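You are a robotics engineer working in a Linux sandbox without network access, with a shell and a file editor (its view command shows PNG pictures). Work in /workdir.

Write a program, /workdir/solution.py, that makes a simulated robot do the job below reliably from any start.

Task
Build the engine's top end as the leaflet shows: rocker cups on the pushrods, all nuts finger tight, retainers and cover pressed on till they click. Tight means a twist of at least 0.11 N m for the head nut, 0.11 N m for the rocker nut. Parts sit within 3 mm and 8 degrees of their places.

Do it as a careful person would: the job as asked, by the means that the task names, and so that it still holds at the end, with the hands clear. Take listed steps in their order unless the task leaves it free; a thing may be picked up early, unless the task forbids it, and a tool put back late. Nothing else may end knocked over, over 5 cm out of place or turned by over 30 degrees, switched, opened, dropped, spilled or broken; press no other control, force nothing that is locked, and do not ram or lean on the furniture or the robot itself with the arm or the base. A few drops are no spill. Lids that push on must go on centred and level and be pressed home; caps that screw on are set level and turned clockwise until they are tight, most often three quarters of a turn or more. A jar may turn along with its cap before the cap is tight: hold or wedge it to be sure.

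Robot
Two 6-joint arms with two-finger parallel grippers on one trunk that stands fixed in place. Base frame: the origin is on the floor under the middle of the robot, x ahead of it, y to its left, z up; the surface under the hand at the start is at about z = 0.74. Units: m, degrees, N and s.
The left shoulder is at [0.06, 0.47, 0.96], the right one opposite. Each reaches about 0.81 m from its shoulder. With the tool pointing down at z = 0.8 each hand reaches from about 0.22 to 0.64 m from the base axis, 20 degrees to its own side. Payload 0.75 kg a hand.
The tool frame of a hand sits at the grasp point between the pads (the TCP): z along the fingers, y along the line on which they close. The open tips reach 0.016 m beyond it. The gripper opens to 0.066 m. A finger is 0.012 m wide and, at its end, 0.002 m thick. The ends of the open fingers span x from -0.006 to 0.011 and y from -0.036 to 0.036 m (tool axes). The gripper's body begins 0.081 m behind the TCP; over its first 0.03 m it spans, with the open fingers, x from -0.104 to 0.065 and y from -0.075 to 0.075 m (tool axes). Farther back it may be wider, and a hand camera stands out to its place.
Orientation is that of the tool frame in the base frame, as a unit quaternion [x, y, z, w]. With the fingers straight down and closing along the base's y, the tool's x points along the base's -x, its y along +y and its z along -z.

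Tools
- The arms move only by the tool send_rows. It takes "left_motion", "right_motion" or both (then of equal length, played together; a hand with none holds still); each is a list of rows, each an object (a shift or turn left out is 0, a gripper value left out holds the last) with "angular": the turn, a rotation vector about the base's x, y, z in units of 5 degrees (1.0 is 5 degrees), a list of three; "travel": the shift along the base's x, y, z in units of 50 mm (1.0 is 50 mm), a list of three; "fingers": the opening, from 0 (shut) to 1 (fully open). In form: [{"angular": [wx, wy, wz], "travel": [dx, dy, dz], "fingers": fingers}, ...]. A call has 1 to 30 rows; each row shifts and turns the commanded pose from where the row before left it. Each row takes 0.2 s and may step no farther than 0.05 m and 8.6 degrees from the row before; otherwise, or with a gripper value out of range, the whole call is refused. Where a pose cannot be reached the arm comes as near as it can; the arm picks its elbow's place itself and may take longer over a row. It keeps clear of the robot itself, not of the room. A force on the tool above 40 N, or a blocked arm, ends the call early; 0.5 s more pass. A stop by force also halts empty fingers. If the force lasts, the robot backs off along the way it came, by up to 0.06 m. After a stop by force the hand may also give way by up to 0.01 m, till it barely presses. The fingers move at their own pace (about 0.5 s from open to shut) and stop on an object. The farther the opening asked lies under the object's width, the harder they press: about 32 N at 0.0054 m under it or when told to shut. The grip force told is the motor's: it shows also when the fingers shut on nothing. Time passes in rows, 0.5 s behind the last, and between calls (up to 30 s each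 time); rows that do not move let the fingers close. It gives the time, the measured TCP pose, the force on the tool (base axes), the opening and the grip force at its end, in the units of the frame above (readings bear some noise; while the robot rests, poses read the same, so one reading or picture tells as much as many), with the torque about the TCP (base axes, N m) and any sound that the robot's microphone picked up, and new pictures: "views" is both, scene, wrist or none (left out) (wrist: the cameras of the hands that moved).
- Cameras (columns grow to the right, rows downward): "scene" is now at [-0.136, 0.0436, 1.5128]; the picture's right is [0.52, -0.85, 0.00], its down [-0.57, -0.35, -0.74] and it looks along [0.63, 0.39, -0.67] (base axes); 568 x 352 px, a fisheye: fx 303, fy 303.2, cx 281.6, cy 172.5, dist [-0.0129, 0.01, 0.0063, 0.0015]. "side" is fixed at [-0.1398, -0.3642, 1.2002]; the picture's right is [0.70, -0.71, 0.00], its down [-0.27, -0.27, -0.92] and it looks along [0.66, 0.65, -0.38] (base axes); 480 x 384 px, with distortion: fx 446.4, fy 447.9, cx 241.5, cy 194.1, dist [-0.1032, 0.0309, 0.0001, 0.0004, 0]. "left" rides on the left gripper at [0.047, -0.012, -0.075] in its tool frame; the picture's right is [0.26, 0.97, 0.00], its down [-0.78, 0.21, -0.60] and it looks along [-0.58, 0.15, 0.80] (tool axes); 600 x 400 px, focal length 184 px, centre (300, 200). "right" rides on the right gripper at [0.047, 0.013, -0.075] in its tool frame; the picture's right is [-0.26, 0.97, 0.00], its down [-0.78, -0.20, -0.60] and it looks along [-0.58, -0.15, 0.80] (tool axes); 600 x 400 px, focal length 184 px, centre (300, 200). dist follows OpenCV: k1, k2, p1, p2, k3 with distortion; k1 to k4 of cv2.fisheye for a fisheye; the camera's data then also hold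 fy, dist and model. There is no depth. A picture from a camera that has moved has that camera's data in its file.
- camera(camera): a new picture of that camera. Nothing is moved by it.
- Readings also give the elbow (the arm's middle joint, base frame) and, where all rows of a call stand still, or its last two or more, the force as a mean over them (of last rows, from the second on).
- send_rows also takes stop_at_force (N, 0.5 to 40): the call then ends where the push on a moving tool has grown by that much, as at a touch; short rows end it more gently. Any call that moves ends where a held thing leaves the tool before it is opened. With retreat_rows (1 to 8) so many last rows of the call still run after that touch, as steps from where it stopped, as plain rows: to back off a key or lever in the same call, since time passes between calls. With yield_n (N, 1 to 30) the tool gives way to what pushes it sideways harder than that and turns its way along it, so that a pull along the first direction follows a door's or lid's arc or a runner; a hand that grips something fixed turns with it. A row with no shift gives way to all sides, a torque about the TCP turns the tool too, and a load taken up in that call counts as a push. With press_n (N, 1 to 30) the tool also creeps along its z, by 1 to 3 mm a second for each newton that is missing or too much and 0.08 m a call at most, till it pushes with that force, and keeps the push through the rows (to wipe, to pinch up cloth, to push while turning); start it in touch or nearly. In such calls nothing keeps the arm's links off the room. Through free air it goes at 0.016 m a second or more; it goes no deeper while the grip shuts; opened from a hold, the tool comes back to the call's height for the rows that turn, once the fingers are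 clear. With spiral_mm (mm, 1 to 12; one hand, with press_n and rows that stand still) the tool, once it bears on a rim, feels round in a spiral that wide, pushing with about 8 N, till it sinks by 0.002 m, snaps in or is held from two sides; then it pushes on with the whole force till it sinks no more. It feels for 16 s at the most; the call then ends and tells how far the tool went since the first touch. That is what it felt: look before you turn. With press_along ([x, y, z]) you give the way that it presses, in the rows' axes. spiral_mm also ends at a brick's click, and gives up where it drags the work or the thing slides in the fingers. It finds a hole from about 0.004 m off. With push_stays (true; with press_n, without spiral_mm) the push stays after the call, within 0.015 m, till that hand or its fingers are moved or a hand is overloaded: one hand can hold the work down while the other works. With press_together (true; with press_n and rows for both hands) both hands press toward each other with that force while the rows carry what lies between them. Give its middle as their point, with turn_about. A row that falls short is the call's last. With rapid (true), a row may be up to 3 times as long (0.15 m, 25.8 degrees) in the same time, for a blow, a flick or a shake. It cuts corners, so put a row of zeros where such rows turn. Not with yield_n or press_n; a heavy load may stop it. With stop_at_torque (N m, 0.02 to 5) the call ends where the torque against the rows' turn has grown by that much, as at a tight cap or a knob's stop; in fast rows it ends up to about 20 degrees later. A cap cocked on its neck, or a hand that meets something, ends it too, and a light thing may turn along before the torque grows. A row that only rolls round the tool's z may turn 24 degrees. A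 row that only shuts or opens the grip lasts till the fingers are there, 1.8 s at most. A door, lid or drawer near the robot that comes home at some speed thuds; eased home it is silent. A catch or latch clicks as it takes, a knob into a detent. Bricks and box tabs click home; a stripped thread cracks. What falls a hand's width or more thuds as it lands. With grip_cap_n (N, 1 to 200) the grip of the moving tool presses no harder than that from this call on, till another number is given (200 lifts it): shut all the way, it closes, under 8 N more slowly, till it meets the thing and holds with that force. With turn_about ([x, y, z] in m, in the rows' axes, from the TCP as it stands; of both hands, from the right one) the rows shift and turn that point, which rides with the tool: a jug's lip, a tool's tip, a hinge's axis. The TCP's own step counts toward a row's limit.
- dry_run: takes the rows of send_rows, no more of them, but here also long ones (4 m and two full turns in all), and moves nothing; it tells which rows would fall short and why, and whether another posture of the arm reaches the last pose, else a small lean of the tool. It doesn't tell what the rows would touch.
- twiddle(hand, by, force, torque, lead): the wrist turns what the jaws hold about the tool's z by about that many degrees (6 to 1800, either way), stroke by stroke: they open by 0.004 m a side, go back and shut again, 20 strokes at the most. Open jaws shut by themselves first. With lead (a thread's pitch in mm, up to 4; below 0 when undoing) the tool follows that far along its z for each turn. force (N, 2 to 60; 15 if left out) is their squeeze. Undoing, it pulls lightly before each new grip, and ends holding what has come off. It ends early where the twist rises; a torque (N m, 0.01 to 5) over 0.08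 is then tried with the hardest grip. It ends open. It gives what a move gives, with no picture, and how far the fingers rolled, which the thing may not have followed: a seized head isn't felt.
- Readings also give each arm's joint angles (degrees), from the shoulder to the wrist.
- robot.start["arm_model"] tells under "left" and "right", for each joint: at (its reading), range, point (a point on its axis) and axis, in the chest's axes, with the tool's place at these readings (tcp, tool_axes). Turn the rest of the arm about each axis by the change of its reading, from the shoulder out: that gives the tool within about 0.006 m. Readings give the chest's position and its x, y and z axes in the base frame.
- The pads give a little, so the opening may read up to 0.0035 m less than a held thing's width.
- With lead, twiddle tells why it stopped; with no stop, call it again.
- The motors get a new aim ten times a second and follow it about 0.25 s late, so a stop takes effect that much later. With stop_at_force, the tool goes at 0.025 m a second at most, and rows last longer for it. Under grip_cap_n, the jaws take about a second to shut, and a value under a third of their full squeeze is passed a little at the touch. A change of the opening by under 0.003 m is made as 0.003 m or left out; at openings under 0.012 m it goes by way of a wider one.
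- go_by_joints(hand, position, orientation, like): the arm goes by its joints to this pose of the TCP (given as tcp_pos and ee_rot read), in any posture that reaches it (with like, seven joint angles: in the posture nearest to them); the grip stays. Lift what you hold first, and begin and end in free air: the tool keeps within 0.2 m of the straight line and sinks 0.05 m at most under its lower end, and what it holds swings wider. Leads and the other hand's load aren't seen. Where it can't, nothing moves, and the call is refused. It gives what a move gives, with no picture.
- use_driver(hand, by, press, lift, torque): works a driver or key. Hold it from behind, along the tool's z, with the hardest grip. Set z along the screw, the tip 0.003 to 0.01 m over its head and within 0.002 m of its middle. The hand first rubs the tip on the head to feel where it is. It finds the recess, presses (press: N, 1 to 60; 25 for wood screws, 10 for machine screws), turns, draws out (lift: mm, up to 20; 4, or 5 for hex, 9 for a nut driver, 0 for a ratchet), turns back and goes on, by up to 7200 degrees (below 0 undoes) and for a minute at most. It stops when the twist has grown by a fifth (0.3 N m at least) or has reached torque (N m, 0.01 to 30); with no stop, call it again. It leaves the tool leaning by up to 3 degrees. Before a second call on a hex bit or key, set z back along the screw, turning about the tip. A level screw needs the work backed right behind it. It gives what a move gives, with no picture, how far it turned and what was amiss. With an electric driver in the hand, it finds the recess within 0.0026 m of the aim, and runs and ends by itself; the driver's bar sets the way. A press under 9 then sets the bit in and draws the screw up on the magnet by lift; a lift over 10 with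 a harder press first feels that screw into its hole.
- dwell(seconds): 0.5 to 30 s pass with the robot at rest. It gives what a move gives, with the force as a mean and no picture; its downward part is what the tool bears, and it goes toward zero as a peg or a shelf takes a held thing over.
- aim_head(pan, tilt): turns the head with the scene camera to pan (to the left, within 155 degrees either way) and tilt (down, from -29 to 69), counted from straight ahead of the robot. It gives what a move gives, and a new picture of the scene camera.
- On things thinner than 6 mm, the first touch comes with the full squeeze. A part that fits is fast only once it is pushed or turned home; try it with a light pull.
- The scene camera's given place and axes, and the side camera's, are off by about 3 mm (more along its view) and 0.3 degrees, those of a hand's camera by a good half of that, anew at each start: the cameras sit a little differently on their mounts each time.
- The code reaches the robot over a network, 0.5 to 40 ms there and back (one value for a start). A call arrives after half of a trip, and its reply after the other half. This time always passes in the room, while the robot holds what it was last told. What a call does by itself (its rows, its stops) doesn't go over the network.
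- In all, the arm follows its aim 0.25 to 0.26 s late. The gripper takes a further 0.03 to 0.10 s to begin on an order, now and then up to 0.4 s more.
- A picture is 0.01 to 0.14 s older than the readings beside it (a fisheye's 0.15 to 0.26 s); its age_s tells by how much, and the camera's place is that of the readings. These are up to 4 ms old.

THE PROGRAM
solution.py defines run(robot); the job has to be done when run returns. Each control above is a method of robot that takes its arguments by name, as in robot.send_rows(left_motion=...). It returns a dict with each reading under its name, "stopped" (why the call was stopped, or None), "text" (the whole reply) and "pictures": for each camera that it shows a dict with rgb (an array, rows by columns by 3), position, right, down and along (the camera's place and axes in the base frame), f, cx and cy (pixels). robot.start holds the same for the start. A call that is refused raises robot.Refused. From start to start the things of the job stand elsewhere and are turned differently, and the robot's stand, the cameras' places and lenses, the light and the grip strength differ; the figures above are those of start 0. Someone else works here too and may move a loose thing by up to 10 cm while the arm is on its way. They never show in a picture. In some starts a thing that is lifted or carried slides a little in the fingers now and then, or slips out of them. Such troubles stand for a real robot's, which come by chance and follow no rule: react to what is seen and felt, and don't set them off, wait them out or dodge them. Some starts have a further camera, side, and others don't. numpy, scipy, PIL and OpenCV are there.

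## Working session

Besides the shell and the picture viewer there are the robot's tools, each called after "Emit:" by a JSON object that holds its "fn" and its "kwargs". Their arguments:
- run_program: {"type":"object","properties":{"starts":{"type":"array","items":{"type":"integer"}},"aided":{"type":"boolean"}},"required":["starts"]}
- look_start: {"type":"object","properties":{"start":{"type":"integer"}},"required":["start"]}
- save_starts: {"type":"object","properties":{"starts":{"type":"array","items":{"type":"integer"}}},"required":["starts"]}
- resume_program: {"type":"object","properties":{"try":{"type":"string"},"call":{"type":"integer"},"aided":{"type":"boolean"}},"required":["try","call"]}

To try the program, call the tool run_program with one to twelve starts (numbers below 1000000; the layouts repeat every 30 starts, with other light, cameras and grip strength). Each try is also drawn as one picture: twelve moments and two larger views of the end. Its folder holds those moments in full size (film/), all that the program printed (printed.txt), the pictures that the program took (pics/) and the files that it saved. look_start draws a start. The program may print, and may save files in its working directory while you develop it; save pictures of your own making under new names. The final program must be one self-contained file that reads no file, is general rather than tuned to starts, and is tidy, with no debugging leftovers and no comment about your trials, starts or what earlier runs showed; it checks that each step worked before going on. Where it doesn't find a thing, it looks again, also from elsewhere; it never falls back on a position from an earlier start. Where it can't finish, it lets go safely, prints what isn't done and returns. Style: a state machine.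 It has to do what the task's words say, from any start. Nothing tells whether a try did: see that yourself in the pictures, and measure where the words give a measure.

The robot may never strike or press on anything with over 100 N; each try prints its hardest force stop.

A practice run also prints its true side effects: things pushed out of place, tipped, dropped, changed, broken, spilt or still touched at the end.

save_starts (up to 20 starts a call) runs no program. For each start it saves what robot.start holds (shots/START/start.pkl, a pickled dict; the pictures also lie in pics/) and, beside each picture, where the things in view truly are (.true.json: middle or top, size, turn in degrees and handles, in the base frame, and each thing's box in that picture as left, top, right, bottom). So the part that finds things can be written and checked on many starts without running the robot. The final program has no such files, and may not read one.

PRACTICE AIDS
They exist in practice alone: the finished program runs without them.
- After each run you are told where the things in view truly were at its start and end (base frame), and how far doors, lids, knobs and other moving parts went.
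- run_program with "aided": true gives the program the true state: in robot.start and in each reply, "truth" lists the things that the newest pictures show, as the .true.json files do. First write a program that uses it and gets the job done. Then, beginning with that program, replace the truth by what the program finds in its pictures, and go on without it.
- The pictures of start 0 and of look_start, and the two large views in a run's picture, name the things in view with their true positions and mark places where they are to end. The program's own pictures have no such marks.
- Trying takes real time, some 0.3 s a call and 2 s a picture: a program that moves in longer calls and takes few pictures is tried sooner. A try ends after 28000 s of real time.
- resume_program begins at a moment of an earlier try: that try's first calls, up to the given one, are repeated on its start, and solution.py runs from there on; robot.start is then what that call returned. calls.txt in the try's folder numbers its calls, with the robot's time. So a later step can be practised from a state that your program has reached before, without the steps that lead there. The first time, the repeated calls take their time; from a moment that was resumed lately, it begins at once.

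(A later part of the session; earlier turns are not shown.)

```bash
cd /workdir; cat src/a_math.py src/b_shape.py src/c_parts.py
```

```text
import copy
import math

import cv2
import numpy as np
from scipy.spatial.transform import Rotation

# ------------------------------------------------------------------ poses (mm, radians)

DEG = math.pi / 180
UP = np.array([0.0, 0.0, 1.0])
norm = np.linalg.norm


def unit(v):
    return np.asarray(v, float) / (norm(v) + 1e-12)


def spin(vector):
    return cv2.Rodrigues(np.asarray(vector, float))[0]


def spin_vector(matrix):
    return Rotation.from_matrix(matrix).as_rotvec()


def frame(origin=(0, 0, 0), axes=np.eye(3)):
    pose = np.eye(4)
    pose[:3, :3], pose[:3, 3] = axes, origin
    return pose


def flat(x=0.0, y=0.0, z=0.0, yaw=0.0):
    return frame((x, y, z), spin((0, 0, yaw)))


def inverse(pose):
    return frame(-pose[:3, :3].T @ pose[:3, 3], pose[:3, :3].T)


def carry(pose, points):
    return np.asarray(points, float) @ pose[:3, :3].T + pose[:3, 3]


def heading(pose):
    return math.atan2(pose[1, 0], pose[0, 0])


def facing(tool):
    """The heading toward which the hand's camera looks."""
    return math.atan2(-tool[0, 1], tool[1, 1])


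def wrap(angle, period=2 * math.pi):
    return (angle + period / 2) % period - period / 2


def difference(pose, other):
    """The shift and the turn, in the outer frame, that lead from other to pose."""
    return np.r_[pose[:3, 3] - other[:3, 3], spin_vector(pose[:3, :3] @ other[:3, :3].T)]


def nudged(pose, change):
    return frame(pose[:3, 3] + change[:3], spin(change[3:]) @ pose[:3, :3])


def lean(pose):
    return math.acos(min(1.0, max(-1.0, pose[2, 2])))


def adjoint(pose):
    """Turns a motion given in a body's own frame into the same motion in the outer frame."""
    (x, y, z), axes = pose[:3, 3], pose[:3, :3]
    result = np.zeros((6, 6))
    result[:3, :3] = result[3:, 3:] = axes
    result[:3, 3:] = np.array([[0, -z, y], [z, 0, -x], [-y, x, 0]]) @ axes
    return result


def raised(pose, height):
    return frame(pose[:3, 3] + height * UP, pose[:3, :3])


def slack(shift, turn, about=np.eye(4)):
    """Columns of one-sigma motions of a body: shifts (mm) along and turns (degrees)
    round the axes of the frame `about`, which is given in the body's own frame."""
    axes, origin = about[:3, :3], about[:3, 3]
    columns = [np.r_[axes[:, i] * s, 0, 0, 0] for i, s in enumerate(np.broadcast_to(shift, 3)) if s]
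    columns += [np.r_[np.cross(origin, axes[:, i]), axes[:, i]] * t * DEG
                for i, t in enumerate(np.broadcast_to(turn, 3)) if t]
    return np.array(columns).T


def moved(pose, motion):
    """The pose after a small motion given in the body's own frame."""
    half = spin(motion[3:] / 2)
    return pose @ frame(half @ motion[:3], half @ half)


# ------------------------------------------------------------------ shapes


class Shape:
    """What a camera can see of a thing (edges, outlines of upright cylinders) and the room it fills."""

    def __init__(self):
        self.edges = np.zeros((0, 7))      # point, direction, length
        self.outlines = np.zeros((0, 6))   # point on the axis, radius, side, length
        self.balls = np.zeros((0, 4))      # middle, radius
        self.boxes = []                    # pose, half sizes
        self.cylinders = []                # x, y, radius, bottom, top

    def line(self, a, b, step=3.0):
        a, b = np.array(a, float), np.array(b, float)
        length = norm(b - a)
        n = int(length / step + 0.63) or 1
        points = a + np.outer((np.arange(n) + 0.5) / n, b - a)
        self.edges = np.r_[self.edges, np.c_[points, np.tile(np.r_[unit(b - a), length / n], (n, 1))]]
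        return self

    def path(self, corners, z, step=3.0):
        for a, b in zip(corners, list(corners[1:]) + [corners[0]]):
            self.line((*a, z), (*b, z), step)
        return self

    def rectangle(self, x0, x1, y0, y1, z, step=3.0):
        return self.path([(x0, y0), (x1, y0), (x1, y1), (x0, y1)], z, step)

    def ring(self, x, y, z, r, n=14):
        a = (np.arange(n) + 0.5) * 2 * math.pi / n
        c, s = np.cos(a), np.sin(a)
        self.edges = np.r_[self.edges, np.c_[x + r * c, y + r * s, z + 0 * a, -s, c, 0 * a, 0 * a + 2 * math.pi * r / n]]
        return self

    def solid(self, x0, x1, y0, y1, z0, z1):
        self.boxes.append((flat((x0 + x1) / 2, (y0 + y1) / 2, (z0 + z1) / 2), np.array([x1 - x0, y1 - y0, z1 - z0]) / 2))
        return self

    def box(self, x0, x1, y0, y1, z0, z1, step=3.0, foot=True):
        self.solid(x0, x1, y0, y1, z0, z1).rectangle(x0, x1, y0, y1, z1, step)
        if foot:
            self.rectangle(x0, x1, y0, y1, z0, step)
        if z1 - z0 > 12:
            for x in (x0, x1):
                for y in (y0, y1):
                    self.line((x, y, z0), (x, y, z1), step)
        return self

    def rod(self, x, y, r, z0, z1, top=True, foot=False, step=2.0):
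        self.cylinders.append((x, y, r, z0, z1))
        n = int((z1 - z0) / step + 0.63) or 1
        for side in (-1, 1):
            rows = [(x, y, z0 + (i + 0.5) * (z1 - z0) / n, r, side, (z1 - z0) / n) for i in range(n)]
            self.outlines = np.r_[self.outlines, rows]
        for z, wanted in ((z1, top), (z0, foot)):
            if wanted:
                self.ring(x, y, z, r, 12 if r < 5.2 else 24)
        return self

    def ball(self, z, r):
        self.balls = np.r_[self.balls, [(0, 0, z, r)]]
        return self

    def add(self, other, pose=np.eye(4), seen=True):
        """Takes in another shape that stands upright at pose."""
        if seen:
            e, o = other.edges, other.outlines
            self.edges = np.r_[self.edges, np.c_[carry(pose, e[:, :3]), e[:, 3:6] @ pose[:3, :3].T, e[:, 6]]]
            self.outlines = np.r_[self.outlines, np.c_[carry(pose, o[:, :3]), o[:, 3:]]]
            self.balls = np.r_[self.balls, np.c_[carry(pose, other.balls[:, :3]), other.balls[:, 3]]]
        self.boxes += [(pose @ p, h) for p, h in other.boxes]
        for x, y, r, z0, z1 in other.cylinders:
            x, y, z = carry(pose, (x, y, z0))
            self.cylinders.append((x, y, r, z, z + z1 - z0))
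        return self

    def contour(self, eye):
        """Points, directions and lengths of all edges and outlines, as seen from eye."""
        o = self.outlines
        away = eye[:2] - o[:, :2]
        far = np.maximum(norm(away, axis=1), 1e-6)
        angle = np.arctan2(away[:, 1], away[:, 0]) + o[:, 4] * np.arccos(np.minimum(o[:, 3] / far, 1))
        points = o[:, :3] + o[:, 3:4] * np.c_[np.cos(angle), np.sin(angle), 0 * angle]
        rows = [self.edges, np.c_[points, np.tile(UP, (len(o), 1)), o[:, 5] * (far > 1.3 * o[:, 3])]]
        for *middle, r in self.balls:
            axes = np.linalg.svd([eye - middle])[2]
            rim = Shape().ring(0, 0, 0, r, 16).edges
            rows.append(np.c_[middle + rim[:, :2] @ axes[1:], rim[:, 3:5] @ axes[1:], 2 * rim[:, 6]])
        rows = np.concatenate(rows)
        return rows[:, :3], rows[:, 3:6], rows[:, 6]

    def hides(self, eye, points, grow=-0.3):
        """Which of the points lie behind this shape, seen from eye."""
        hidden = np.zeros(len(points), bool)
        for pose, half in self.boxes:
            start = (eye - pose[:3, 3]) @ pose[:3, :3]
            ray = (points - eye) @ pose[:3, :3] + 1e-9
            a, b = (-half - grow - start) / ray, (half + grow - start) / ray
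            enter, leave = np.minimum(a, b).max(1), np.maximum(a, b).min(1)
            hidden |= (enter < leave) & (enter < 1) & (leave > 0)
        if self.cylinders:
            x, y, r, z0, z1 = np.array(self.cylinders).T
            ray = (points - eye)[:, :, None] + 1e-9
            dx, dy = eye[0] - x, eye[1] - y
            aa = ray[:, 0] ** 2 + ray[:, 1] ** 2
            bb = (ray[:, 0] * dx + ray[:, 1] * dy) / aa
            root = np.sqrt(np.maximum(bb ** 2 - (dx ** 2 + dy ** 2 - (r + grow) ** 2) / aa, 0))
            a, b = (z0 - grow - eye[2]) / ray[:, 2], (z1 + grow - eye[2]) / ray[:, 2]
            enter, leave = np.maximum(-bb - root, np.minimum(a, b)), np.minimum(-bb + root, np.maximum(a, b))
            hidden |= ((enter < leave) & (enter < 1) & (leave > 0)).any(1)
        return hidden

    def skin(self):
        """Points on the edges of its solids."""
        points = [np.zeros((0, 3))]
        for pose, half in self.boxes:
            grid = np.stack(np.meshgrid(*[np.linspace(-h, h, int(h / 8) + 2) for h in half]), -1).reshape(-1, 3)
            points.append(carry(pose, grid[(abs(grid) > half - 1e-6).sum(1) >= 2]))
        a = np.arange(8) * math.pi / 4
        for x, y, r, z0, z1 in self.cylinders:
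            points += [np.c_[x + r * np.cos(a), y + r * np.sin(a), 0 * a + z] for z in np.linspace(z0, z1, int((z1 - z0) / 15) + 2)]
        return np.concatenate(points)

    def distance(self, points):
        """How far each point is from the shape; below zero inside it."""
        best = np.full(len(points), 1e6)
        for pose, half in self.boxes:
            d = abs((points - pose[:3, 3]) @ pose[:3, :3]) - half
            best = np.minimum(best, norm(np.maximum(d, 0), axis=1) + np.minimum(d.max(1), 0))
        for x, y, r, z0, z1 in self.cylinders:
            d = np.c_[np.hypot(points[:, 0] - x, points[:, 1] - y) - r, abs(points[:, 2] - (z0 + z1) / 2) - (z1 - z0) / 2]
            best = np.minimum(best, norm(np.maximum(d, 0), axis=1) + np.minimum(d.max(1), 0))
        return best

# ------------------------------------------------------------------ the kit
# The engine's parts share their axes: x along the long side, y toward the pushrods, z up from the part's foot.

TABLE = 740.0
STUDS = [(-54, -43), (54, 43), (54, -43), (-54, 43)]
DOWEL_HOLES = [(-54, -10), (54, -10)]
VALVES = [(-21.2, -24.2), (21.2, -24.2)]
ROCKER_STUDS = [(-21.2, 0), (21.2, 0)]
PUSHROD_HOLES = [(-21.1, 26.3), (21.1, 26.3)]
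DECK = 82.0
STUD = 41.2
HEAD = 30.3


def hexagon(radius):
    return [(radius * math.cos(i * math.pi / 3), radius * math.sin(i * math.pi / 3)) for i in range(6)]


def block_shape():
    """Its origin lies on the deck."""
    shape = Shape().solid(-62, 62, -52, 52, -75, 0).rectangle(-62, 62, -52, 52, 0, 4).ring(0, -15, 0, 28.1, 40)
    shape.solid(-68.9, 68.9, -57.8, 57.8, -63, -9.5).rectangle(-68.9, 68.9, -57.8, 57.8, -9.5, 4)
    shape.solid(-88.8, 88.8, -74.2, 74.2, -DECK, -74.9).rectangle(-88.8, 88.8, -74.2, 74.2, -74.9, 5)
    for x, y in STUDS:
        shape.rod(x, y, 3.6, 0, STUD).ring(math.copysign(79.3, x), math.copysign(64.3, y), -69.9, 4.7)
    for x, y in DOWEL_HOLES:
        shape.ring(x, y, 0, 5.2)
    for x, y in PUSHROD_HOLES:
        shape.ring(x, y, 0, 3.7)
    return shape


def gasket_shape():
    shape = Shape().rectangle(-62, 62, -52, 52, 2).ring(0, -15, 2, 27.5, 40)
    shape.solid(-62, 62, 12.5, 52, 0, 2).solid(-62, 62, -52, -42.5, 0, 2)
    shape.solid(-62, -27.5, -52, 52, 0, 2).solid(27.5, 62, -52, 52, 0, 2)
    for holes, radius in ((STUDS, 4.7), (DOWEL_HOLES, 5.4), (PUSHROD_HOLES, 4.95)):
        for x, y in holes:
            shape.ring(x, y, 2, radius)
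    return shape


def head_shape():
    top = Shape().solid(-69, 69, -58, 58, -HEAD + 2, -0.5).rectangle(-69, 69, -58, 58, -0.5, 4)
    top.solid(-62, 62, -52, 52, -HEAD, 0).solid(-11, 11, -66, -57, -27, -5)
    top.solid(-34.3, 34.3, -41, 41, 0, 5.4).rectangle(-34.3, 34.3, -41, 41, 5.4).box(-28.1, 28.1, -8, 8, 5.4, 24.2, foot=False)
    for holes, z, radius in ((STUDS, 0.3, 4.75), (DOWEL_HOLES, 0.3, 5.45), (PUSHROD_HOLES, 5.5, 3.7)):
        for x, y in holes:
            top.ring(x, y, z, radius)
    for x, y in ROCKER_STUDS:
        top.rod(x, y, 6.05, 24.2, 41.8).rod(x, y, 2.9, 41.8, 57.9)
    for x, y in VALVES:
        top.rod(x, y, 6.2, 5.4, 12.6, foot=True).rod(x, y, 2.85, 12.6, 37.5)
    return Shape().add(top, flat(z=HEAD))


def nut_shape(radius, bore, height, flange=0.0):
    shape = Shape().path(hexagon(radius), height, 2).path(hexagon(bore), height, 2)
    shape.cylinders.append((0, 0, radius * 0.87, 0, height))
    for x, y in hexagon(radius):
        shape.line((x, y, 2 if flange else 0), (x, y, height), 2)
    return shape.ring(0, 0, 0.8, flange, 20) if flange else shape.path(hexagon(radius), 0, 2)


def rocker_shape():
    shape = Shape().ring(0, 0, 12, 3.15).ring(0, 0, 12, 7.45, 20).ring(0, 25.1, 12, 7.4, 16).ring(0, 25.1, 15, 3.9)
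    for side in (-1, 1):
        for z in (0, 12):
            shape.line((side * 6.4, -6, z), (side * 3.5, -30.9, z), 2).line((side * 6.4, 6, z), (side * 6.1, 21, z), 2)
    shape.line((-3.5, -30.9, 12), (3.5, -30.9, 12), 2)
    shape.cylinders += [(0, 0, 7.4, 0, 12), (0, 25.1, 7.4, 0, 12), (0, 25.1, 3.9, 0, 15)]
    return shape.solid(-3.5, 3.5, -30.9, 0, 0, 12).solid(-4.8, 4.8, -18, 0, 0, 12).solid(-6.1, 6.1, -7, 25, 0, 12)


def rod_shape(*sections):
    shape = Shape().ball(3, 2.9).ball(107, 2.9)
    for z0, z1 in sections:
        shape.rod(0, 0, 2.9, z0, z1, top=False, step=3)
    return shape


def tray_shape():
    """Its origin lies on the board, in the middle of the row of head nuts."""
    shape = Shape().rectangle(-120.6, 126.5, -29.4, 207, 0, 6).solid(-120.6, 126.5, -29.4, 207, -10, 0)
    return shape.box(8, 113, 159.7, 200, 0, 34.7, 4).box(-111.8, -12, 159.4, 197, 0, 7, 4, foot=False)


def leaflet_shape():
    """Its origin lies in the middle of the lower edge; it leans back toward y."""
    shape = Shape()
    corners = [(-210, 0, 0), (210, 0, 0), (210, 145, 262), (-210, 145, 262)]
    for a, b in zip(corners, corners[1:] + corners[:1]):
        shape.line(a, b, 8)
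    shape.boxes.append((frame((0, 75, 129), spin((math.atan2(262, 145), 0, 0))), np.array([210, 150, 0.5])))
    return shape


def disc(radius, z, inner=0.0):
    """Points spread over a level disc or ring."""
    i = np.arange(24)
    r = np.sqrt(inner ** 2 + (radius ** 2 - inner ** 2) * (i + 0.5) / 24)
    return np.c_[r * np.cos(2.4 * i), r * np.sin(2.4 * i), 0 * r + z]


class Kind:
    """A sort of thing: how it looks, and how the fingers take it."""

    def __init__(self, name, shape, height, period=None, rest=0.0, tints=(), width=0.0, closings=None,
                 at=(0.0, 0.0), low=0.0, pinch=(3.3, 15.0), spare=12.0, force=200, tilt=0, weight=0.0, pitch=0.0, clicks=False, rise=30.0):
        self.name, self.shape, self.height = name, shape, height
        self.skin = shape.skin()
        self.period = period and period * DEG    # the turn after which it looks the same; None if it is round
        self.keyed = (period or 0) >= 180        # it goes on one way round only
        self.rest = rest                         # height of its origin over the table, where it is laid out
        self.tints = tints                       # colour, points that show it, weight
        self.width = width                       # between the pads
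        self.closings = closings                 # headings of the line on which the fingers close; None for any
        self.at = np.array([*at, 0.0])           # the middle of the grip, seen from above
        self.low = low                           # how far over its origin the fingertips stay
        self.pinch = np.array([pinch[0], 0.0, pinch[1]])    # the point of the tool that comes over or on that middle
        self.spare = spare                       # the fingers come this much wider than the part
        self.force = force
        self.tilt = tilt                         # the best lean of the hand, in degrees
        self.weight = weight
        self.rise = rise                         # that frees it from what it stands in
        self.pitch = pitch                       # of its thread
        self.clicks = clicks                     # it is pressed on till it clicks


BLOCK = Kind("block", block_shape(), STUD, 360, DECK, [("metal", disc(50, 0), 1), ("blue", disc(95, -75, 70), 4)])
TRAY = Kind("tray", tray_shape(), 35, 360, 10, [("wood", disc(115, 0), 1)], at=(3, 89))
LEAFLET = Kind("leaflet", leaflet_shape(), 262, 360, 0, [("paper", disc(60, 40) * (2.5, 0.3, 1), 1)])
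STAND = Kind("stand", Shape().solid(-60, 60, -50, 50, -14, 6), 6, 180, 14)
GASKET = Kind("gasket", gasket_shape(), 2, 360, 14, [("copper", disc(55, 2), 1)],
              39.5, (90, 270), (0, 32.25), -3.5, (3.0, 12.0), 9.0, 14)
CYLINDER_HEAD = Kind("head", head_shape(), 89, 360, 0, [("metal", disc(60, HEAD), 1), ("table", disc(110, 0, 90), 0.5)],
                     55.5, (0, 180), (0, -1.5), HEAD + 8, (3.3, 12.0), 11.0, tilt=32, weight=7.0)
COVER = Kind("cover", Shape().box(-38, 38, -44, 44, 0, 74).rod(0, 0, 14, 74, 88.8, foot=True), 88.8, 180, 0,
             [("red", disc(40, 55), 1)], 28, low=75.5, pinch=(2.0, 10.0), spare=16.0, clicks=True)
DOWEL = Kind("dowel", Shape().rod(0, 0, 4.9, 0.6, 19.2, top=False, foot=True).ring(0, 0, 20, 4.25, 16), 20, width=10, low=11)
HEAD_NUT = Kind("head nut", nut_shape(7.35, 4.85, 22, 8.55), 22, 60, width=13, closings=range(30, 360, 60), low=7, pinch=(0.0, 8.0), pitch=1.25)
SPRING = Kind("spring", Shape().rod(0, 0, 9.5, 1, 22.4, foot=True).ring(0, 0, 22.4, 7.7, 20), 22, width=19.5, low=9, pinch=(2.5, 10.0))
RETAINER = Kind("retainer", Shape().rod(0, 0, 9.9, 0, 7.8, foot=True).ring(0, 0, 7.8, 3.5), 8, width=19.8, low=3.0, clicks=True)
PUSHROD = Kind("pushrod", rod_shape((3, 107)), 110, width=6, low=85, pinch=(3.0, 7.0), spare=14.0, rise=50.0)
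ROCKER = Kind("rocker", rocker_shape(), 15, 360, width=14.9, closings=(0, 180), low=2.5, pinch=(3.0, 12.0), spare=11.0)
ROCKER_NUT = Kind("rocker nut", nut_shape(7.95, 3.55, 14), 14, 60, width=13.8, closings=range(30, 360, 60), low=3, pinch=(0.0, 10.0), pitch=1.0)
ROD_ENDS = rod_shape((3, 21), (98, 107))

TRAY_PLACES = {
    DOWEL: [(-87, 180), (-37, 180)],
    HEAD_NUT: [(-87, 0), (-29, 0), (29, 0), (87, 0)],
    SPRING: [(-87, 120), (-37, 120)],
    RETAINER: [(-87, 60), (-37, 60)],
    PUSHROD: [(33, 180), (88, 180)],
    ROCKER: [(23, 90.7), (68, 90.7)],
    ROCKER_NUT: [(110, 60), (110, 120)],
}

# ------------------------------------------------------------------ the hand (tool frame)

OPEN = 66.0
TIP = 15.6
TIP_CORNERS = np.array([(-1.5, 0, TIP), (8.2, 0, TIP)])


def finger_section(z):
    """Back and front of a finger at z, and where its inner and outer face lie beyond half the gap."""
    up = TIP - z
    return -1.5 - 0.35 * up, 8.2 + 0.207 * up, 0.094 * up, 2.2 + 0.42 * up


def finger_points(levels):
    sections = [(finger_section(z), z) for z in levels]
    return np.array([(x, y, z) for (back, front, inner, outer), z in sections
                     for x in np.linspace(back, front, 4) for y in (inner, outer)])


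FINGER = finger_points((TIP, 12, 8, 4, 0, -5, -10, -16, -22, -29, -36, -44, -55))
KNUCKLE = np.array([(x, y, z) for y in (7, 17, 27) for x, z in
                    ((22, -43), (28, -45), (32, -52), (31, -59), (26, -64), (26, -70), (-27, -70), (-27, -55))], float)
BODY = np.r_[np.mgrid[-104:66:13, -75:76:15, -81:-80].reshape(3, -1).T,
             np.array([(x, y, z) for z in (-110, -150, -190) for x in (-104, -50, 10, 65) for y in (-75, 0, 75)]),
             np.array([(x, y, z) for x, z in ((35, -70), (48, -66), (62, -62), (72, -80)) for y in (-34, -12, 10)])]


def both_sides(points, gap):
    return [(points + (0, gap / 2, 0)) * (1, side, 1) for side in (-1, 1)]


def hand_points(gap):
    """Points all over the hand, and the room that each of them stands for."""
    points = np.concatenate(both_sides(FINGER, gap) + both_sides(KNUCKLE, gap) + [BODY])
    return points, np.interp(points[:, 2], (-70, -36, 0), (10, 3, 0))


def finger_shape(gap):
    """The edges of the fingers that the hand's camera sees against the room."""
    shape = Shape()
    for side in (-1, 1):
        y = gap / 2
        shape.line((-1.5, side * y, TIP), (8.2, side * y, TIP), 1.5)
        shape.line((-1.5, side * y, TIP), (-19.2, side * (y + 4.75), -35), 2.5)
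        shape.line((8.2, side * (y + 2.2), TIP), (16.0, side * (y + 18.05), -22), 2.5)
    return shape


def pointing(yaw, tilt=0.0, roll=0.0):
    """Tool axes with the fingers down, the camera looking toward yaw, and the fingers leaning that way by tilt."""
    return spin(yaw * UP) @ spin((0, -tilt, 0)) @ spin((roll, 0, 0)) @ np.diag([-1.0, 1.0, -1.0])
```

```bash
cd /workdir; cat src/d_vision.py src/e_arm.py
```

```text
# ------------------------------------------------------------------ seeing


# Log ratios against the table: red to green, brightness, blue to green; and how much they scatter.
TINTS = {
    "table": ((0.0, -0.1, 0.0), (0.06, 0.35, 0.05)),
    "copper": ((0.5, 0.0, -0.25), (0.12, 0.3, 0.09)),
    "metal": ((0.11, 0.1, 0.14), (0.07, 0.3, 0.05)),
    "wood": ((0.24, 0.38, -0.13), (0.08, 0.25, 0.07)),
    "red": ((1.0, -0.6, 0.06), (0.25, 0.4, 0.12)),
    "blue": ((-0.12, -0.25, 0.44), (0.13, 0.35, 0.12)),
    "paper": ((0.07, 0.65, 0.16), (0.07, 0.13, 0.06)),
    "dark": ((0.2, -0.9, 0.16), (0.1, 0.3, 0.07)),
}


def sample(image, where):
    """Values of an image at an array of (column, row) places."""
    grid = np.ascontiguousarray(where, np.float32).reshape(len(where), -1, 2)
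    values = cv2.remap(image, grid, None, cv2.INTER_LINEAR, borderMode=cv2.BORDER_CONSTANT)
    return values.reshape(where.shape[:-1] + image.shape[2:])


class Fit:
    """Where a shape was found: its pose in the camera's frame, and how well it fits."""

    def __init__(self, pose, offset, spread, support, length):
        self.pose = pose
        self.offset = offset      # from the guess, in sigmas
        self.spread = spread      # covariance of the offset
        self.support = support    # share of the visible outline that the picture bears out
        self.length = length      # of the visible outline, in pixels
        self.evidence = (support - 0.25) * length


class Picture:
    def __init__(self, data):
        self.rgb = np.asarray(data["rgb"])
        self.focal = np.array([data["f"], data.get("fy", data["f"])], float)
        self.centre = np.array([data["cx"], data["cy"]], float) - 0.5
        self.fisheye = np.array(data["dist"], float) if data.get("model") == "fisheye" else None
        axes = Rotation.from_matrix(np.array([data["right"], data["down"], data["along"]]).T).as_matrix()
        self.pose = frame(np.array(data["position"]) * 1000, axes)
        self.free = np.zeros(self.rgb.shape[:2], np.uint8)
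        self.free[2:-2, 2:-2] = 1
        self.colour = cv2.GaussianBlur(self.rgb.astype(np.float32), (0, 0), 0.6)
        self.du = cv2.Scharr(self.colour, cv2.CV_32F, 1, 0, scale=1 / 32)
        self.dv = cv2.Scharr(self.colour, cv2.CV_32F, 0, 1, scale=1 / 32)
        uu, vv, uv = (self.du ** 2).sum(2), (self.dv ** 2).sum(2), (self.du * self.dv).sum(2)
        self.faint = max(3.0, 2.5 * float(np.sqrt(np.percentile(uu + vv, 40))))
        self.grain = np.dstack([uu - vv, 2 * uv]) / (uu + vv + 4 * self.faint ** 2)[..., None]

    def project(self, points):
        z = np.maximum(points[..., 2:], 1.0)
        xy = points[..., :2] / z
        if self.fisheye is not None:
            r = np.maximum(norm(xy, axis=-1, keepdims=True), 1e-9)
            t = np.arctan(r)
            xy = xy / r * t * np.polyval(np.r_[self.fisheye[::-1], 1], t * t)
        return xy * self.focal + self.centre

    def is_free(self, pixels):
        return sample(self.free, np.round(pixels)[:, None])[:, 0] > 0

    def cover(self, points, margin=2):
        """Takes the convex body round these points out of the picture's use."""
        corners = np.round(np.clip(self.project(points), -4000, 4000)).astype(np.int32)
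        hull = cv2.convexHull(corners)
        cv2.fillConvexPoly(self.free, hull, 0)
        cv2.polylines(self.free, [hull], True, 0, 2 * margin)

    def without(self, shapes, screen):
        """The picture with the edges wiped out that belong to these shapes at their poses, but for those behind a screen."""
        keep, other = np.ones(self.free.shape, np.uint8), copy.copy(self)
        for shape, pose in shapes:
            points, directions, _ = self.outline(shape, pose, [screen] + [pair for pair in shapes if pair[0] is not shape])
            ends = [np.round(8 * self.project(carry(pose, points + way * directions))) for way in (-1.2, 1.2)]
            cv2.polylines(keep, np.stack(ends, 1).astype(np.int32), False, 0, 2, shift=3)
        other.du, other.dv, other.grain = (layer * keep[..., None] for layer in (self.du, self.dv, self.grain))
        return other

    def outline(self, shape, pose, screens=(), anywhere=False):
        """The visible contour points of a shape at pose: their places, their directions, and their pixel lengths."""
        eye = inverse(pose)[:3, 3]
        points, directions, lengths = shape.contour(eye)
        seen = carry(pose, points)
        pixels = self.project(seen)
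        keep = np.flatnonzero((seen[:, 2] > 15) & (lengths > 0) & (self.is_free(pixels) | anywhere))
        if len(keep):
            keep = keep[~shape.hides(eye, points[keep])]
        for screen, place in screens:
            back = inverse(place)
            keep = keep[~screen.hides(back[:3, 3], carry(back, seen[keep]), 0.8)]
        ahead = self.project(carry(pose, points[keep] + directions[keep] * 0.1))
        return points[keep], directions[keep], norm(ahead - pixels[keep], axis=1) * 10 * lengths[keep]

    def linearise(self, pose, points, directions, motions):
        """Pixels, normals there, and how the pixels move with each of the motions."""
        pixels = self.project(carry(pose, points))
        along = self.project(carry(pose, points + directions * 0.1)) - pixels
        normals = along[:, ::-1] * (1, -1) / (norm(along, axis=1, keepdims=True) + 1e-9)
        flow = [(self.project(carry(pose, points + 1e-3 * (m[:3] + np.cross(m[3:], points)))) - pixels) * 1e3 for m in motions.T]
        return pixels, normals, np.stack(flow, 2)

    def nearest_edges(self, pixels, normals, reach):
        """For each pixel: how far along its normal the likeliest edge lies, and how clear that is (0 to 1)."""
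        steps = np.arange(-reach - 0.5, reach + 0.6, 0.5)
        where = pixels[:, None] + steps[:, None] * normals[:, None]
        du, dv = sample(self.du, where), sample(self.dv, where)
        nu, nv = normals[:, 0, None, None], normals[:, 1, None, None]
        across, along = norm(du * nu + dv * nv, axis=2), norm(du * nv - dv * nu, axis=2)
        before, here, after = across[:, :-2], across[:, 1:-1], across[:, 2:]
        clear = np.maximum(here ** 2 - 3 * along[:, 1:-1] ** 2, 0) / (here ** 2 + 2 * self.faint ** 2)
        clear *= (here >= before) & (here > after)
        place = steps[1:-1] + np.clip(0.25 * (after - before) / (2 * here - before - after + 1e-6), -0.25, 0.25)
        best = (clear * here ** 0.3 * np.exp(-(place / reach) ** 2)).argmax(1)
        rows = np.arange(len(pixels))
        return place[rows, best], clear[rows, best]

    def refine(self, shape, guess, motions, offset, screens=(), reaches=(3.0, 2.5, 2.0, 1.5)):
        """Draws the shape on to the edges near it."""
        for i, reach in enumerate(reaches):
            pose = moved(guess, motions @ offset)
            if i % 2 == 0:
                points, directions, lengths = self.outline(shape, pose, screens)
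                if len(points) < 6:
                    return Fit(pose, offset, np.eye(len(offset)), 0.0, 0.0)
                share = np.minimum(lengths, 4.0)
            pixels, normals, flow = self.linearise(pose, points, directions, motions)
            slope = np.einsum("ni,nik->nk", normals, flow)
            gap, clear = self.nearest_edges(pixels, normals, reach)
            step = np.zeros(len(offset))
            for width in (0.7 * reach, 0.45 * reach, 0.35 * reach):
                weight = share * clear / (1 + ((gap - slope @ step) / width) ** 2) ** 2
                sureness = (slope.T * weight) @ slope + np.eye(len(offset))
                step = np.linalg.solve(sureness, slope.T @ (weight * gap) - offset)
            offset = offset + step
        support = share @ (np.minimum(1.5 * clear, 1) * np.exp(-(gap - slope @ step) ** 2)) / share.sum()
        return Fit(moved(guess, motions @ offset), offset, np.linalg.inv(sureness), support, share.sum())

    def candidates(self, shape, guess, motions, screens, count):
        """Offsets, within three sigma of the guess, at which the shape's outline runs with the picture's edges."""
        points, directions, lengths = self.outline(shape, guess, screens)
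        if len(points) < 6:
            return []
        pick = np.linspace(0, len(points) - 1, min(len(points), 260)).astype(int)
        share = np.minimum(lengths[pick], 4.0)
        share /= share.sum()
        pixels, normals, flow = self.linearise(guess, points[pick], directions[pick], motions)
        doubled = np.c_[normals[:, 0] ** 2 - normals[:, 1] ** 2, 2 * normals[:, 0] * normals[:, 1]] * share[:, None]
        slope = np.einsum("ni,nik->nk", normals, flow)
        sizes, ways = np.linalg.eigh((slope.T * share) @ slope)
        sizes, ways = np.sqrt(np.maximum(sizes[::-1], 1e-9)), ways[:, ::-1]
        grain = cv2.GaussianBlur(self.grain * self.free[..., None], (0, 0), 0.8)
        beam = np.zeros((1, len(sizes)))
        for i in np.flatnonzero(sizes > 0.4):
            n = min(int(3 * sizes[i] / 1.2), 24)
            steps = np.linspace(-3, 3, 2 * n + 1) if n else np.zeros(1)
            beam = (beam[:, None] + steps[:, None] * ways[:, i]).reshape(-1, len(sizes))
            beam = beam[norm(beam, axis=1) < 3.8]
            if i:
                where = pixels + np.einsum("nik,bk->bni", flow, beam, optimize=True)
                score = (sample(grain, where) * doubled).sum((1, 2)) - 0.003 * (beam ** 2).sum(1)
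                beam = beam[np.argsort(-score)[:150]]
        chosen = []
        for offset in beam:
            if len(chosen) < count and all(norm((offset - c) @ ways * sizes) > 2.2 for c in chosen):
                chosen.append(offset)
        return chosen

    def fit(self, shape, guess, motions, screens=(), count=4):
        """The best pose of a shape near a guess; motions are the one-sigma ways in which the guess may be wrong."""
        offsets = [np.zeros(motions.shape[1])] + self.candidates(shape, guess, motions, screens, count)
        fits = [self.refine(shape, guess, motions, offset, screens) for offset in offsets]
        length = max(f.length for f in fits)
        best = max(fits, key=lambda f: f.evidence - 0.004 * length * f.offset @ f.offset)
        return self.refine(shape, guess, motions, best.offset, screens, (2.0, 1.5))

    def tints(self, table):
        """For each colour in TINTS, how likely each pixel is to show it; table lists points that lie mostly on the table."""
        level = np.log(self.colour + 12)
        tint = level - level[..., 1:2] * (1, 0, 1)
        pixels = self.project(table)
        seen = sample(tint, pixels[self.is_free(pixels)][:, None])[:, 0]
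        green = seen[:, 0] + seen[:, 2]
        tint -= np.median(seen[(green < np.percentile(green, 60)) & (seen[:, 0] < np.percentile(seen[:, 0], 50))], axis=0)
        odds = {name: np.exp(-0.5 * (((tint - middle) / width) ** 2).sum(2)) for name, (middle, width) in TINTS.items()}
        total = sum(odds.values()) + 0.02
        return {name: (value / total).astype(np.float32) for name, value in odds.items()}

    def sweep(self, shape, camera, guess, span, step, yaws):
        """For each yaw, the pose near a guess at which the shape's outline runs best with the picture's edges; the best first."""
        shifts = np.mgrid[-span:span + 0.1:step, -span:span + 0.1:step, 0:1].reshape(3, -1).T
        grain = cv2.GaussianBlur(self.grain * self.free[..., None], (0, 0), 0.8)
        back, found = inverse(camera), []
        for yaw in yaws:
            pose = frame(guess[:3, 3], spin(yaw * UP) @ guess[:3, :3])
            points, directions, lengths = self.outline(shape, back @ pose, anywhere=True)
            if len(points) < 6:
                continue
            pick = np.linspace(0, len(points) - 1, min(len(points), 200)).astype(int)
            _, normals, _ = self.linearise(back @ pose, points[pick], directions[pick], np.eye(6)[:, :1])
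            share = np.minimum(lengths[pick], 4.0)
            doubled = np.c_[normals[:, 0] ** 2 - normals[:, 1] ** 2, 2 * normals[:, 0] * normals[:, 1]] * share[:, None]
            where = self.project(carry(back @ pose, points[pick]) + (shifts @ back[:3, :3].T)[:, None])
            score = (sample(grain, where) * doubled).sum((1, 2)) / share.sum()
            found.append((score.max(), frame(pose[:3, 3] + shifts[score.argmax()], pose[:3, :3])))
        return sorted(found, key=lambda f: -f[0])
# ------------------------------------------------------------------ the arm

MOVING = [0, 1, 3, 4, 5, 6]
WRIST = 200.0    # from the wrist's middle to the grasp point
GIVE = np.radians([0.14, 0.14, 0.13, 0.6, 0.4, 0.0])    # how far each joint bends per N m
REACH = 596.0    # from the shoulder to the wrist, short of a straight elbow


class Chain:
    """The joints of the left arm, as the robot describes them."""

    def __init__(self, start):
        model = start["arm_model"]["left"]
        chest = frame(np.array(start["chest position"]) * 1000)
        self.rest = np.radians(model["at"])[MOVING]
        self.limits = np.radians(model["range"])[MOVING]
        self.points = carry(chest, np.array(model["point"])[MOVING] * 1000)
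        self.axes = np.array([unit(model["axis"][j]) for j in MOVING])
        self.tool = chest @ frame(np.array(model["tcp"]) * 1000, Rotation.from_matrix(np.array(model["tool_axes"]).T).as_matrix())
        self.shoulder = self.points[1]

    def forward(self, q):
        """The tool's pose, and the motion that each joint gives it (base frame, about the grasp point)."""
        turn, shift, points, axes = np.eye(3), np.zeros(3), np.zeros((6, 3)), np.zeros((6, 3))
        for j in range(6):
            points[j], axes[j] = turn @ self.points[j] + shift, turn @ self.axes[j]
            turn = turn @ spin(self.axes[j] * (q[j] - self.rest[j]))
            shift = points[j] - turn @ self.points[j]
        pose = frame(shift, turn) @ self.tool
        return pose, np.c_[np.cross(axes, pose[:3, 3] - points), axes].T

    def pose(self, q):
        return self.forward(q)[0]

    def loads(self, q):
        """How hard the hand's weight turns each joint: the lever, in units of 0.3 m."""
        pose, motions = self.forward(q)
        return -(motions[2] + np.cross(motions[3:].T, -120 * pose[:3, 2])[:, 2]) / 300

    def seed(self, pose):
        """Joint angles with the elbow up that bring the tool near to pose."""
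        away = pose[:3, 3] - WRIST * pose[:3, 2] - self.shoulder
        bearing = math.atan2(away[1], away[0])
        bend = math.acos(min(norm(away) / 606, 0.99))
        rise = math.atan2(away[2], norm(away[:2]))
        return np.array([-bearing, 78.7 * DEG - bend - rise, 11.3 * DEG + 2 * bend, 0, 90 * DEG + rise - bend, wrap(facing(pose) - bearing)])


class Stiction:
    """How far the aim of each joint must lead before the joint follows; learnt from every free move."""

    def __init__(self, chain):
        self.chain = chain
        self.payload = 0.0
        self.terms = np.radians([[0, 0.2, -0.3, 0, -0.1, 0],         # sag
                                 [0, -1.0, 0, 0, -0.1, 0],           # sag by the hand's weight
                                 [0, -0.3, -0.2, -1.0, -0.7, 0],     # sag by the payload
                                 [0.15, 0.45, 0.4, 0.15, 0.3, 0.2],  # friction
                                 [0, 0.5, 0.1, 0, 0.1, 0],           # friction by the hand's weight
                                 [0, 0.1, 0.05, 0.2, 0.1, 0]]).T     # friction by the payload
        sizes = [(0.3, 0.4, 0.2 if j < 3 else 0.8, 0.2, 0.25, 0.1 if j < 3 else 0.3) for j in range(6)]
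        self.spread = np.array([np.diag(np.radians(size) ** 2) for size in sizes])

    def features(self, q, ways):
        loads, torques = self.chain.loads(q), -self.payload * self.chain.forward(q)[1][2] / 1000
        return np.c_[np.ones(6), loads, torques, ways, ways * abs(loads), ways * abs(torques)]

    def lead(self, q, ways):
        return (self.features(q, ways) * self.terms).sum(1)

    def learn(self, q, ways, leads):
        self.spread += np.diag(np.radians([0.025, 0.005, 0, 0.02, 0.005, 0]) ** 2)
        for j, feature in enumerate(self.features(q, ways)):
            if ways[j]:
                gain = self.spread[j] @ feature / (feature @ self.spread[j] @ feature + (0.17 * DEG) ** 2)
                self.terms[j] += gain * (leads[j] - feature @ self.terms[j])
                self.spread[j] -= np.outer(gain, feature @ self.spread[j])


class Arm:
    """Moves the left arm by its joint angles, leading each joint's aim through its friction."""

    def __init__(self, robot):
        self.robot = robot
        self.chain = Chain(robot.start)
        self.stiction = Stiction(self.chain)
        self.clicks = 0
        self.take(robot.start)
        self.aim, self.commanded = self.q.copy(), self.chain.pose(self.q)
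        self.owed = np.zeros(6)    # what each joint was asked for and has not yet followed

    def take(self, reply):
        """Notes a reply; the rounded joint angles are sharpened with the tool's pose."""
        q = np.radians(reply["left_joint angles"])[MOVING]
        read = frame(np.array(reply["left_tcp_pos"]) * 1000, Rotation.from_quat(reply["left_ee_rot"]).as_matrix())
        pose, motions = self.chain.forward(q)
        weights = np.r_[np.full(3, 1 / 0.06), np.full(3, 1 / (0.06 * DEG))]
        slope = np.r_[motions * weights[:, None], np.eye(6) / (0.04 * DEG)]
        self.q = q + np.linalg.lstsq(slope, np.r_[difference(read, pose) * weights, np.zeros(6)], rcond=None)[0]
        self.reply = reply
        self.gap = reply["left_finger_gap"] * 1000
        self.clicks += any(sound in str(reply.get("heard")) for sound in ("snap", "click"))
        return reply

    def row(self, step):
        """The robot takes a row to 0.1 mm and 0.01 degrees; what is rounded off is made up in the next one."""
        shift, turn = step[:3].round(1), (step[3:] / DEG).round(2)
        self.commanded = nudged(self.commanded, np.r_[shift, turn * DEG])
        return {"travel": (shift / 50).tolist(), "angular": (turn / 5).tolist()}

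    def rows(self, aims):
        rows = []
        for aim in aims:
            step = difference(self.chain.pose(aim), self.commanded)
            parts = int(max(norm(step[:3]) / 46, norm(step[3:]) / (8 * DEG))) + 1
            for share in np.arange(1, parts + 1) / parts:
                rows.append(self.row(difference(self.chain.pose(self.aim + share * (aim - self.aim)), self.commanded)))
            self.aim = aim
        return rows

    def send(self, rows, look=False, **options):
        """Tells whether the rows ran to their end."""
        for first in range(0, len(rows), 30):
            views = "wrist" if look and first + 30 >= len(rows) else "none"
            reply = self.take(self.robot.send_rows(left_motion=rows[first:first + 30], views=views, **options))
            if reply["stopped"] or "out of reach" in reply["text"]:
                self.relax()
                return False
        return True

    def relax(self):
        """Aims the arm where it stands, so that it presses on nothing and its aim is known."""
        self.aim, self.owed = self.q + self.stiction.lead(self.q, np.zeros(6)), np.zeros(6)
        pose = self.commanded = self.chain.pose(self.aim)
        try:
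            self.take(self.robot.go_by_joints(hand="left", position=(pose[:3, 3] / 1000).tolist(),
                                              orientation=Rotation.from_matrix(pose[:3, :3]).as_quat().tolist(),
                                              like=np.insert(np.degrees(self.q), 2, 0.0).tolist()))
        except self.robot.Refused:
            self.aim, self.commanded = self.q.copy(), self.chain.pose(self.q)

    def follow(self, path, opening=None, look=False, free=True):
        """Runs through a list of joint angles, one for each row; free says that the hand will touch nothing."""
        path, ways, aims = np.r_[[self.q], path], np.zeros(6), []
        fine = (np.ptp(path, axis=0) < 0.6 * DEG) & (self.owed * (path[-1] - path[0]) > 0)
        extra = self.owed * fine
        for q, step in zip(path[1:], np.diff(path, axis=0)):
            ways = np.where(abs(step) > 1e-5, np.sign(step), ways)
            if not aims:
                aims.append(self.q + self.stiction.lead(self.q, 0.8 * ways))
            aims.append(q + self.stiction.lead(q, ways) + extra)
        rows = self.rows(aims) + [{}]
        if opening is not None:
            rows[len(rows) // 3]["fingers"] = opening / OPEN
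        if not self.send(rows, look):
            return False
        stuck = free & (abs(self.q - path[0]) < 0.04 * DEG)
        self.owed = stuck * np.clip(extra + 0.7 * (path[-1] - self.q), -0.3 * DEG, 0.3 * DEG)
        if free:
            turned = ((self.q - path) * ways).max(0) > 0.15 * DEG
            asked = ((path[-1] - path) * ways).max(0) > 0.3 * DEG
            self.stiction.learn(self.q, ways * (turned | asked), self.aim - self.q)
        return True

    def fingers(self, opening, look=False, **options):
        self.send([{"fingers": opening / OPEN}], look, **options)

    def spiral(self):
        """Feels round for a hole under a light push, and lets up again."""
        self.take(self.robot.send_rows(left_motion=[{}] * 10, press_n=8, press_along=[0, 0, -1], spiral_mm=3, views="none"))
        self.relax()

    def press(self, force):
        """Pushes straight down till it clicks or the push has grown to force. Each joint's aim leads by as much
        as the push bends it, so the tool neither leans nor drags sideways."""
        start, clicks = self.q, self.clicks
        pose, motions = self.chain.forward(start)
        torques = -motions[2] / 1000
        for push in range(4, 2 * force, 4):
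            q = start + np.linalg.solve(motions, np.eye(6)[2]) * (self.chain.pose(self.q)[2, 3] - pose[2, 3])
            aim = q + self.stiction.lead(q, np.clip(20 * torques, -1, 1)) + GIVE * torques * push
            if not self.send(self.rows([aim]) + [{}] * 2) or self.clicks > clicks or self.reply["left_ft_force"][2] > force:
                break
        self.relax()

    def roll(self, angle, sink=0.0, opening=None, look=False, **options):
        """Turns the last joint alone to an angle, after opening the fingers or letting the aim sink."""
        motions = self.chain.forward(self.aim)[1]
        rows = [] if opening is None else [{"fingers": opening / OPEN}]
        rows += self.rows([self.aim - sink * np.linalg.solve(motions, np.eye(6)[2])] if sink else [])
        turn = angle - self.aim[5]
        count = int(abs(turn) / (23 * DEG)) + 1
        axis = self.chain.forward(self.aim)[1][3:, 5]
        rows += [self.row(np.r_[0, 0, 0, axis * turn / count]) for _ in range(count)]
        self.aim = np.r_[self.aim[:5], angle]
        return self.send(rows + [{}] * 2, look, **options)

    def twist(self):
        """How hard the last joint turns clockwise."""
        return np.array(self.reply["left_ft_torque"]) @ self.chain.forward(self.q)[1][3:, 5]
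```

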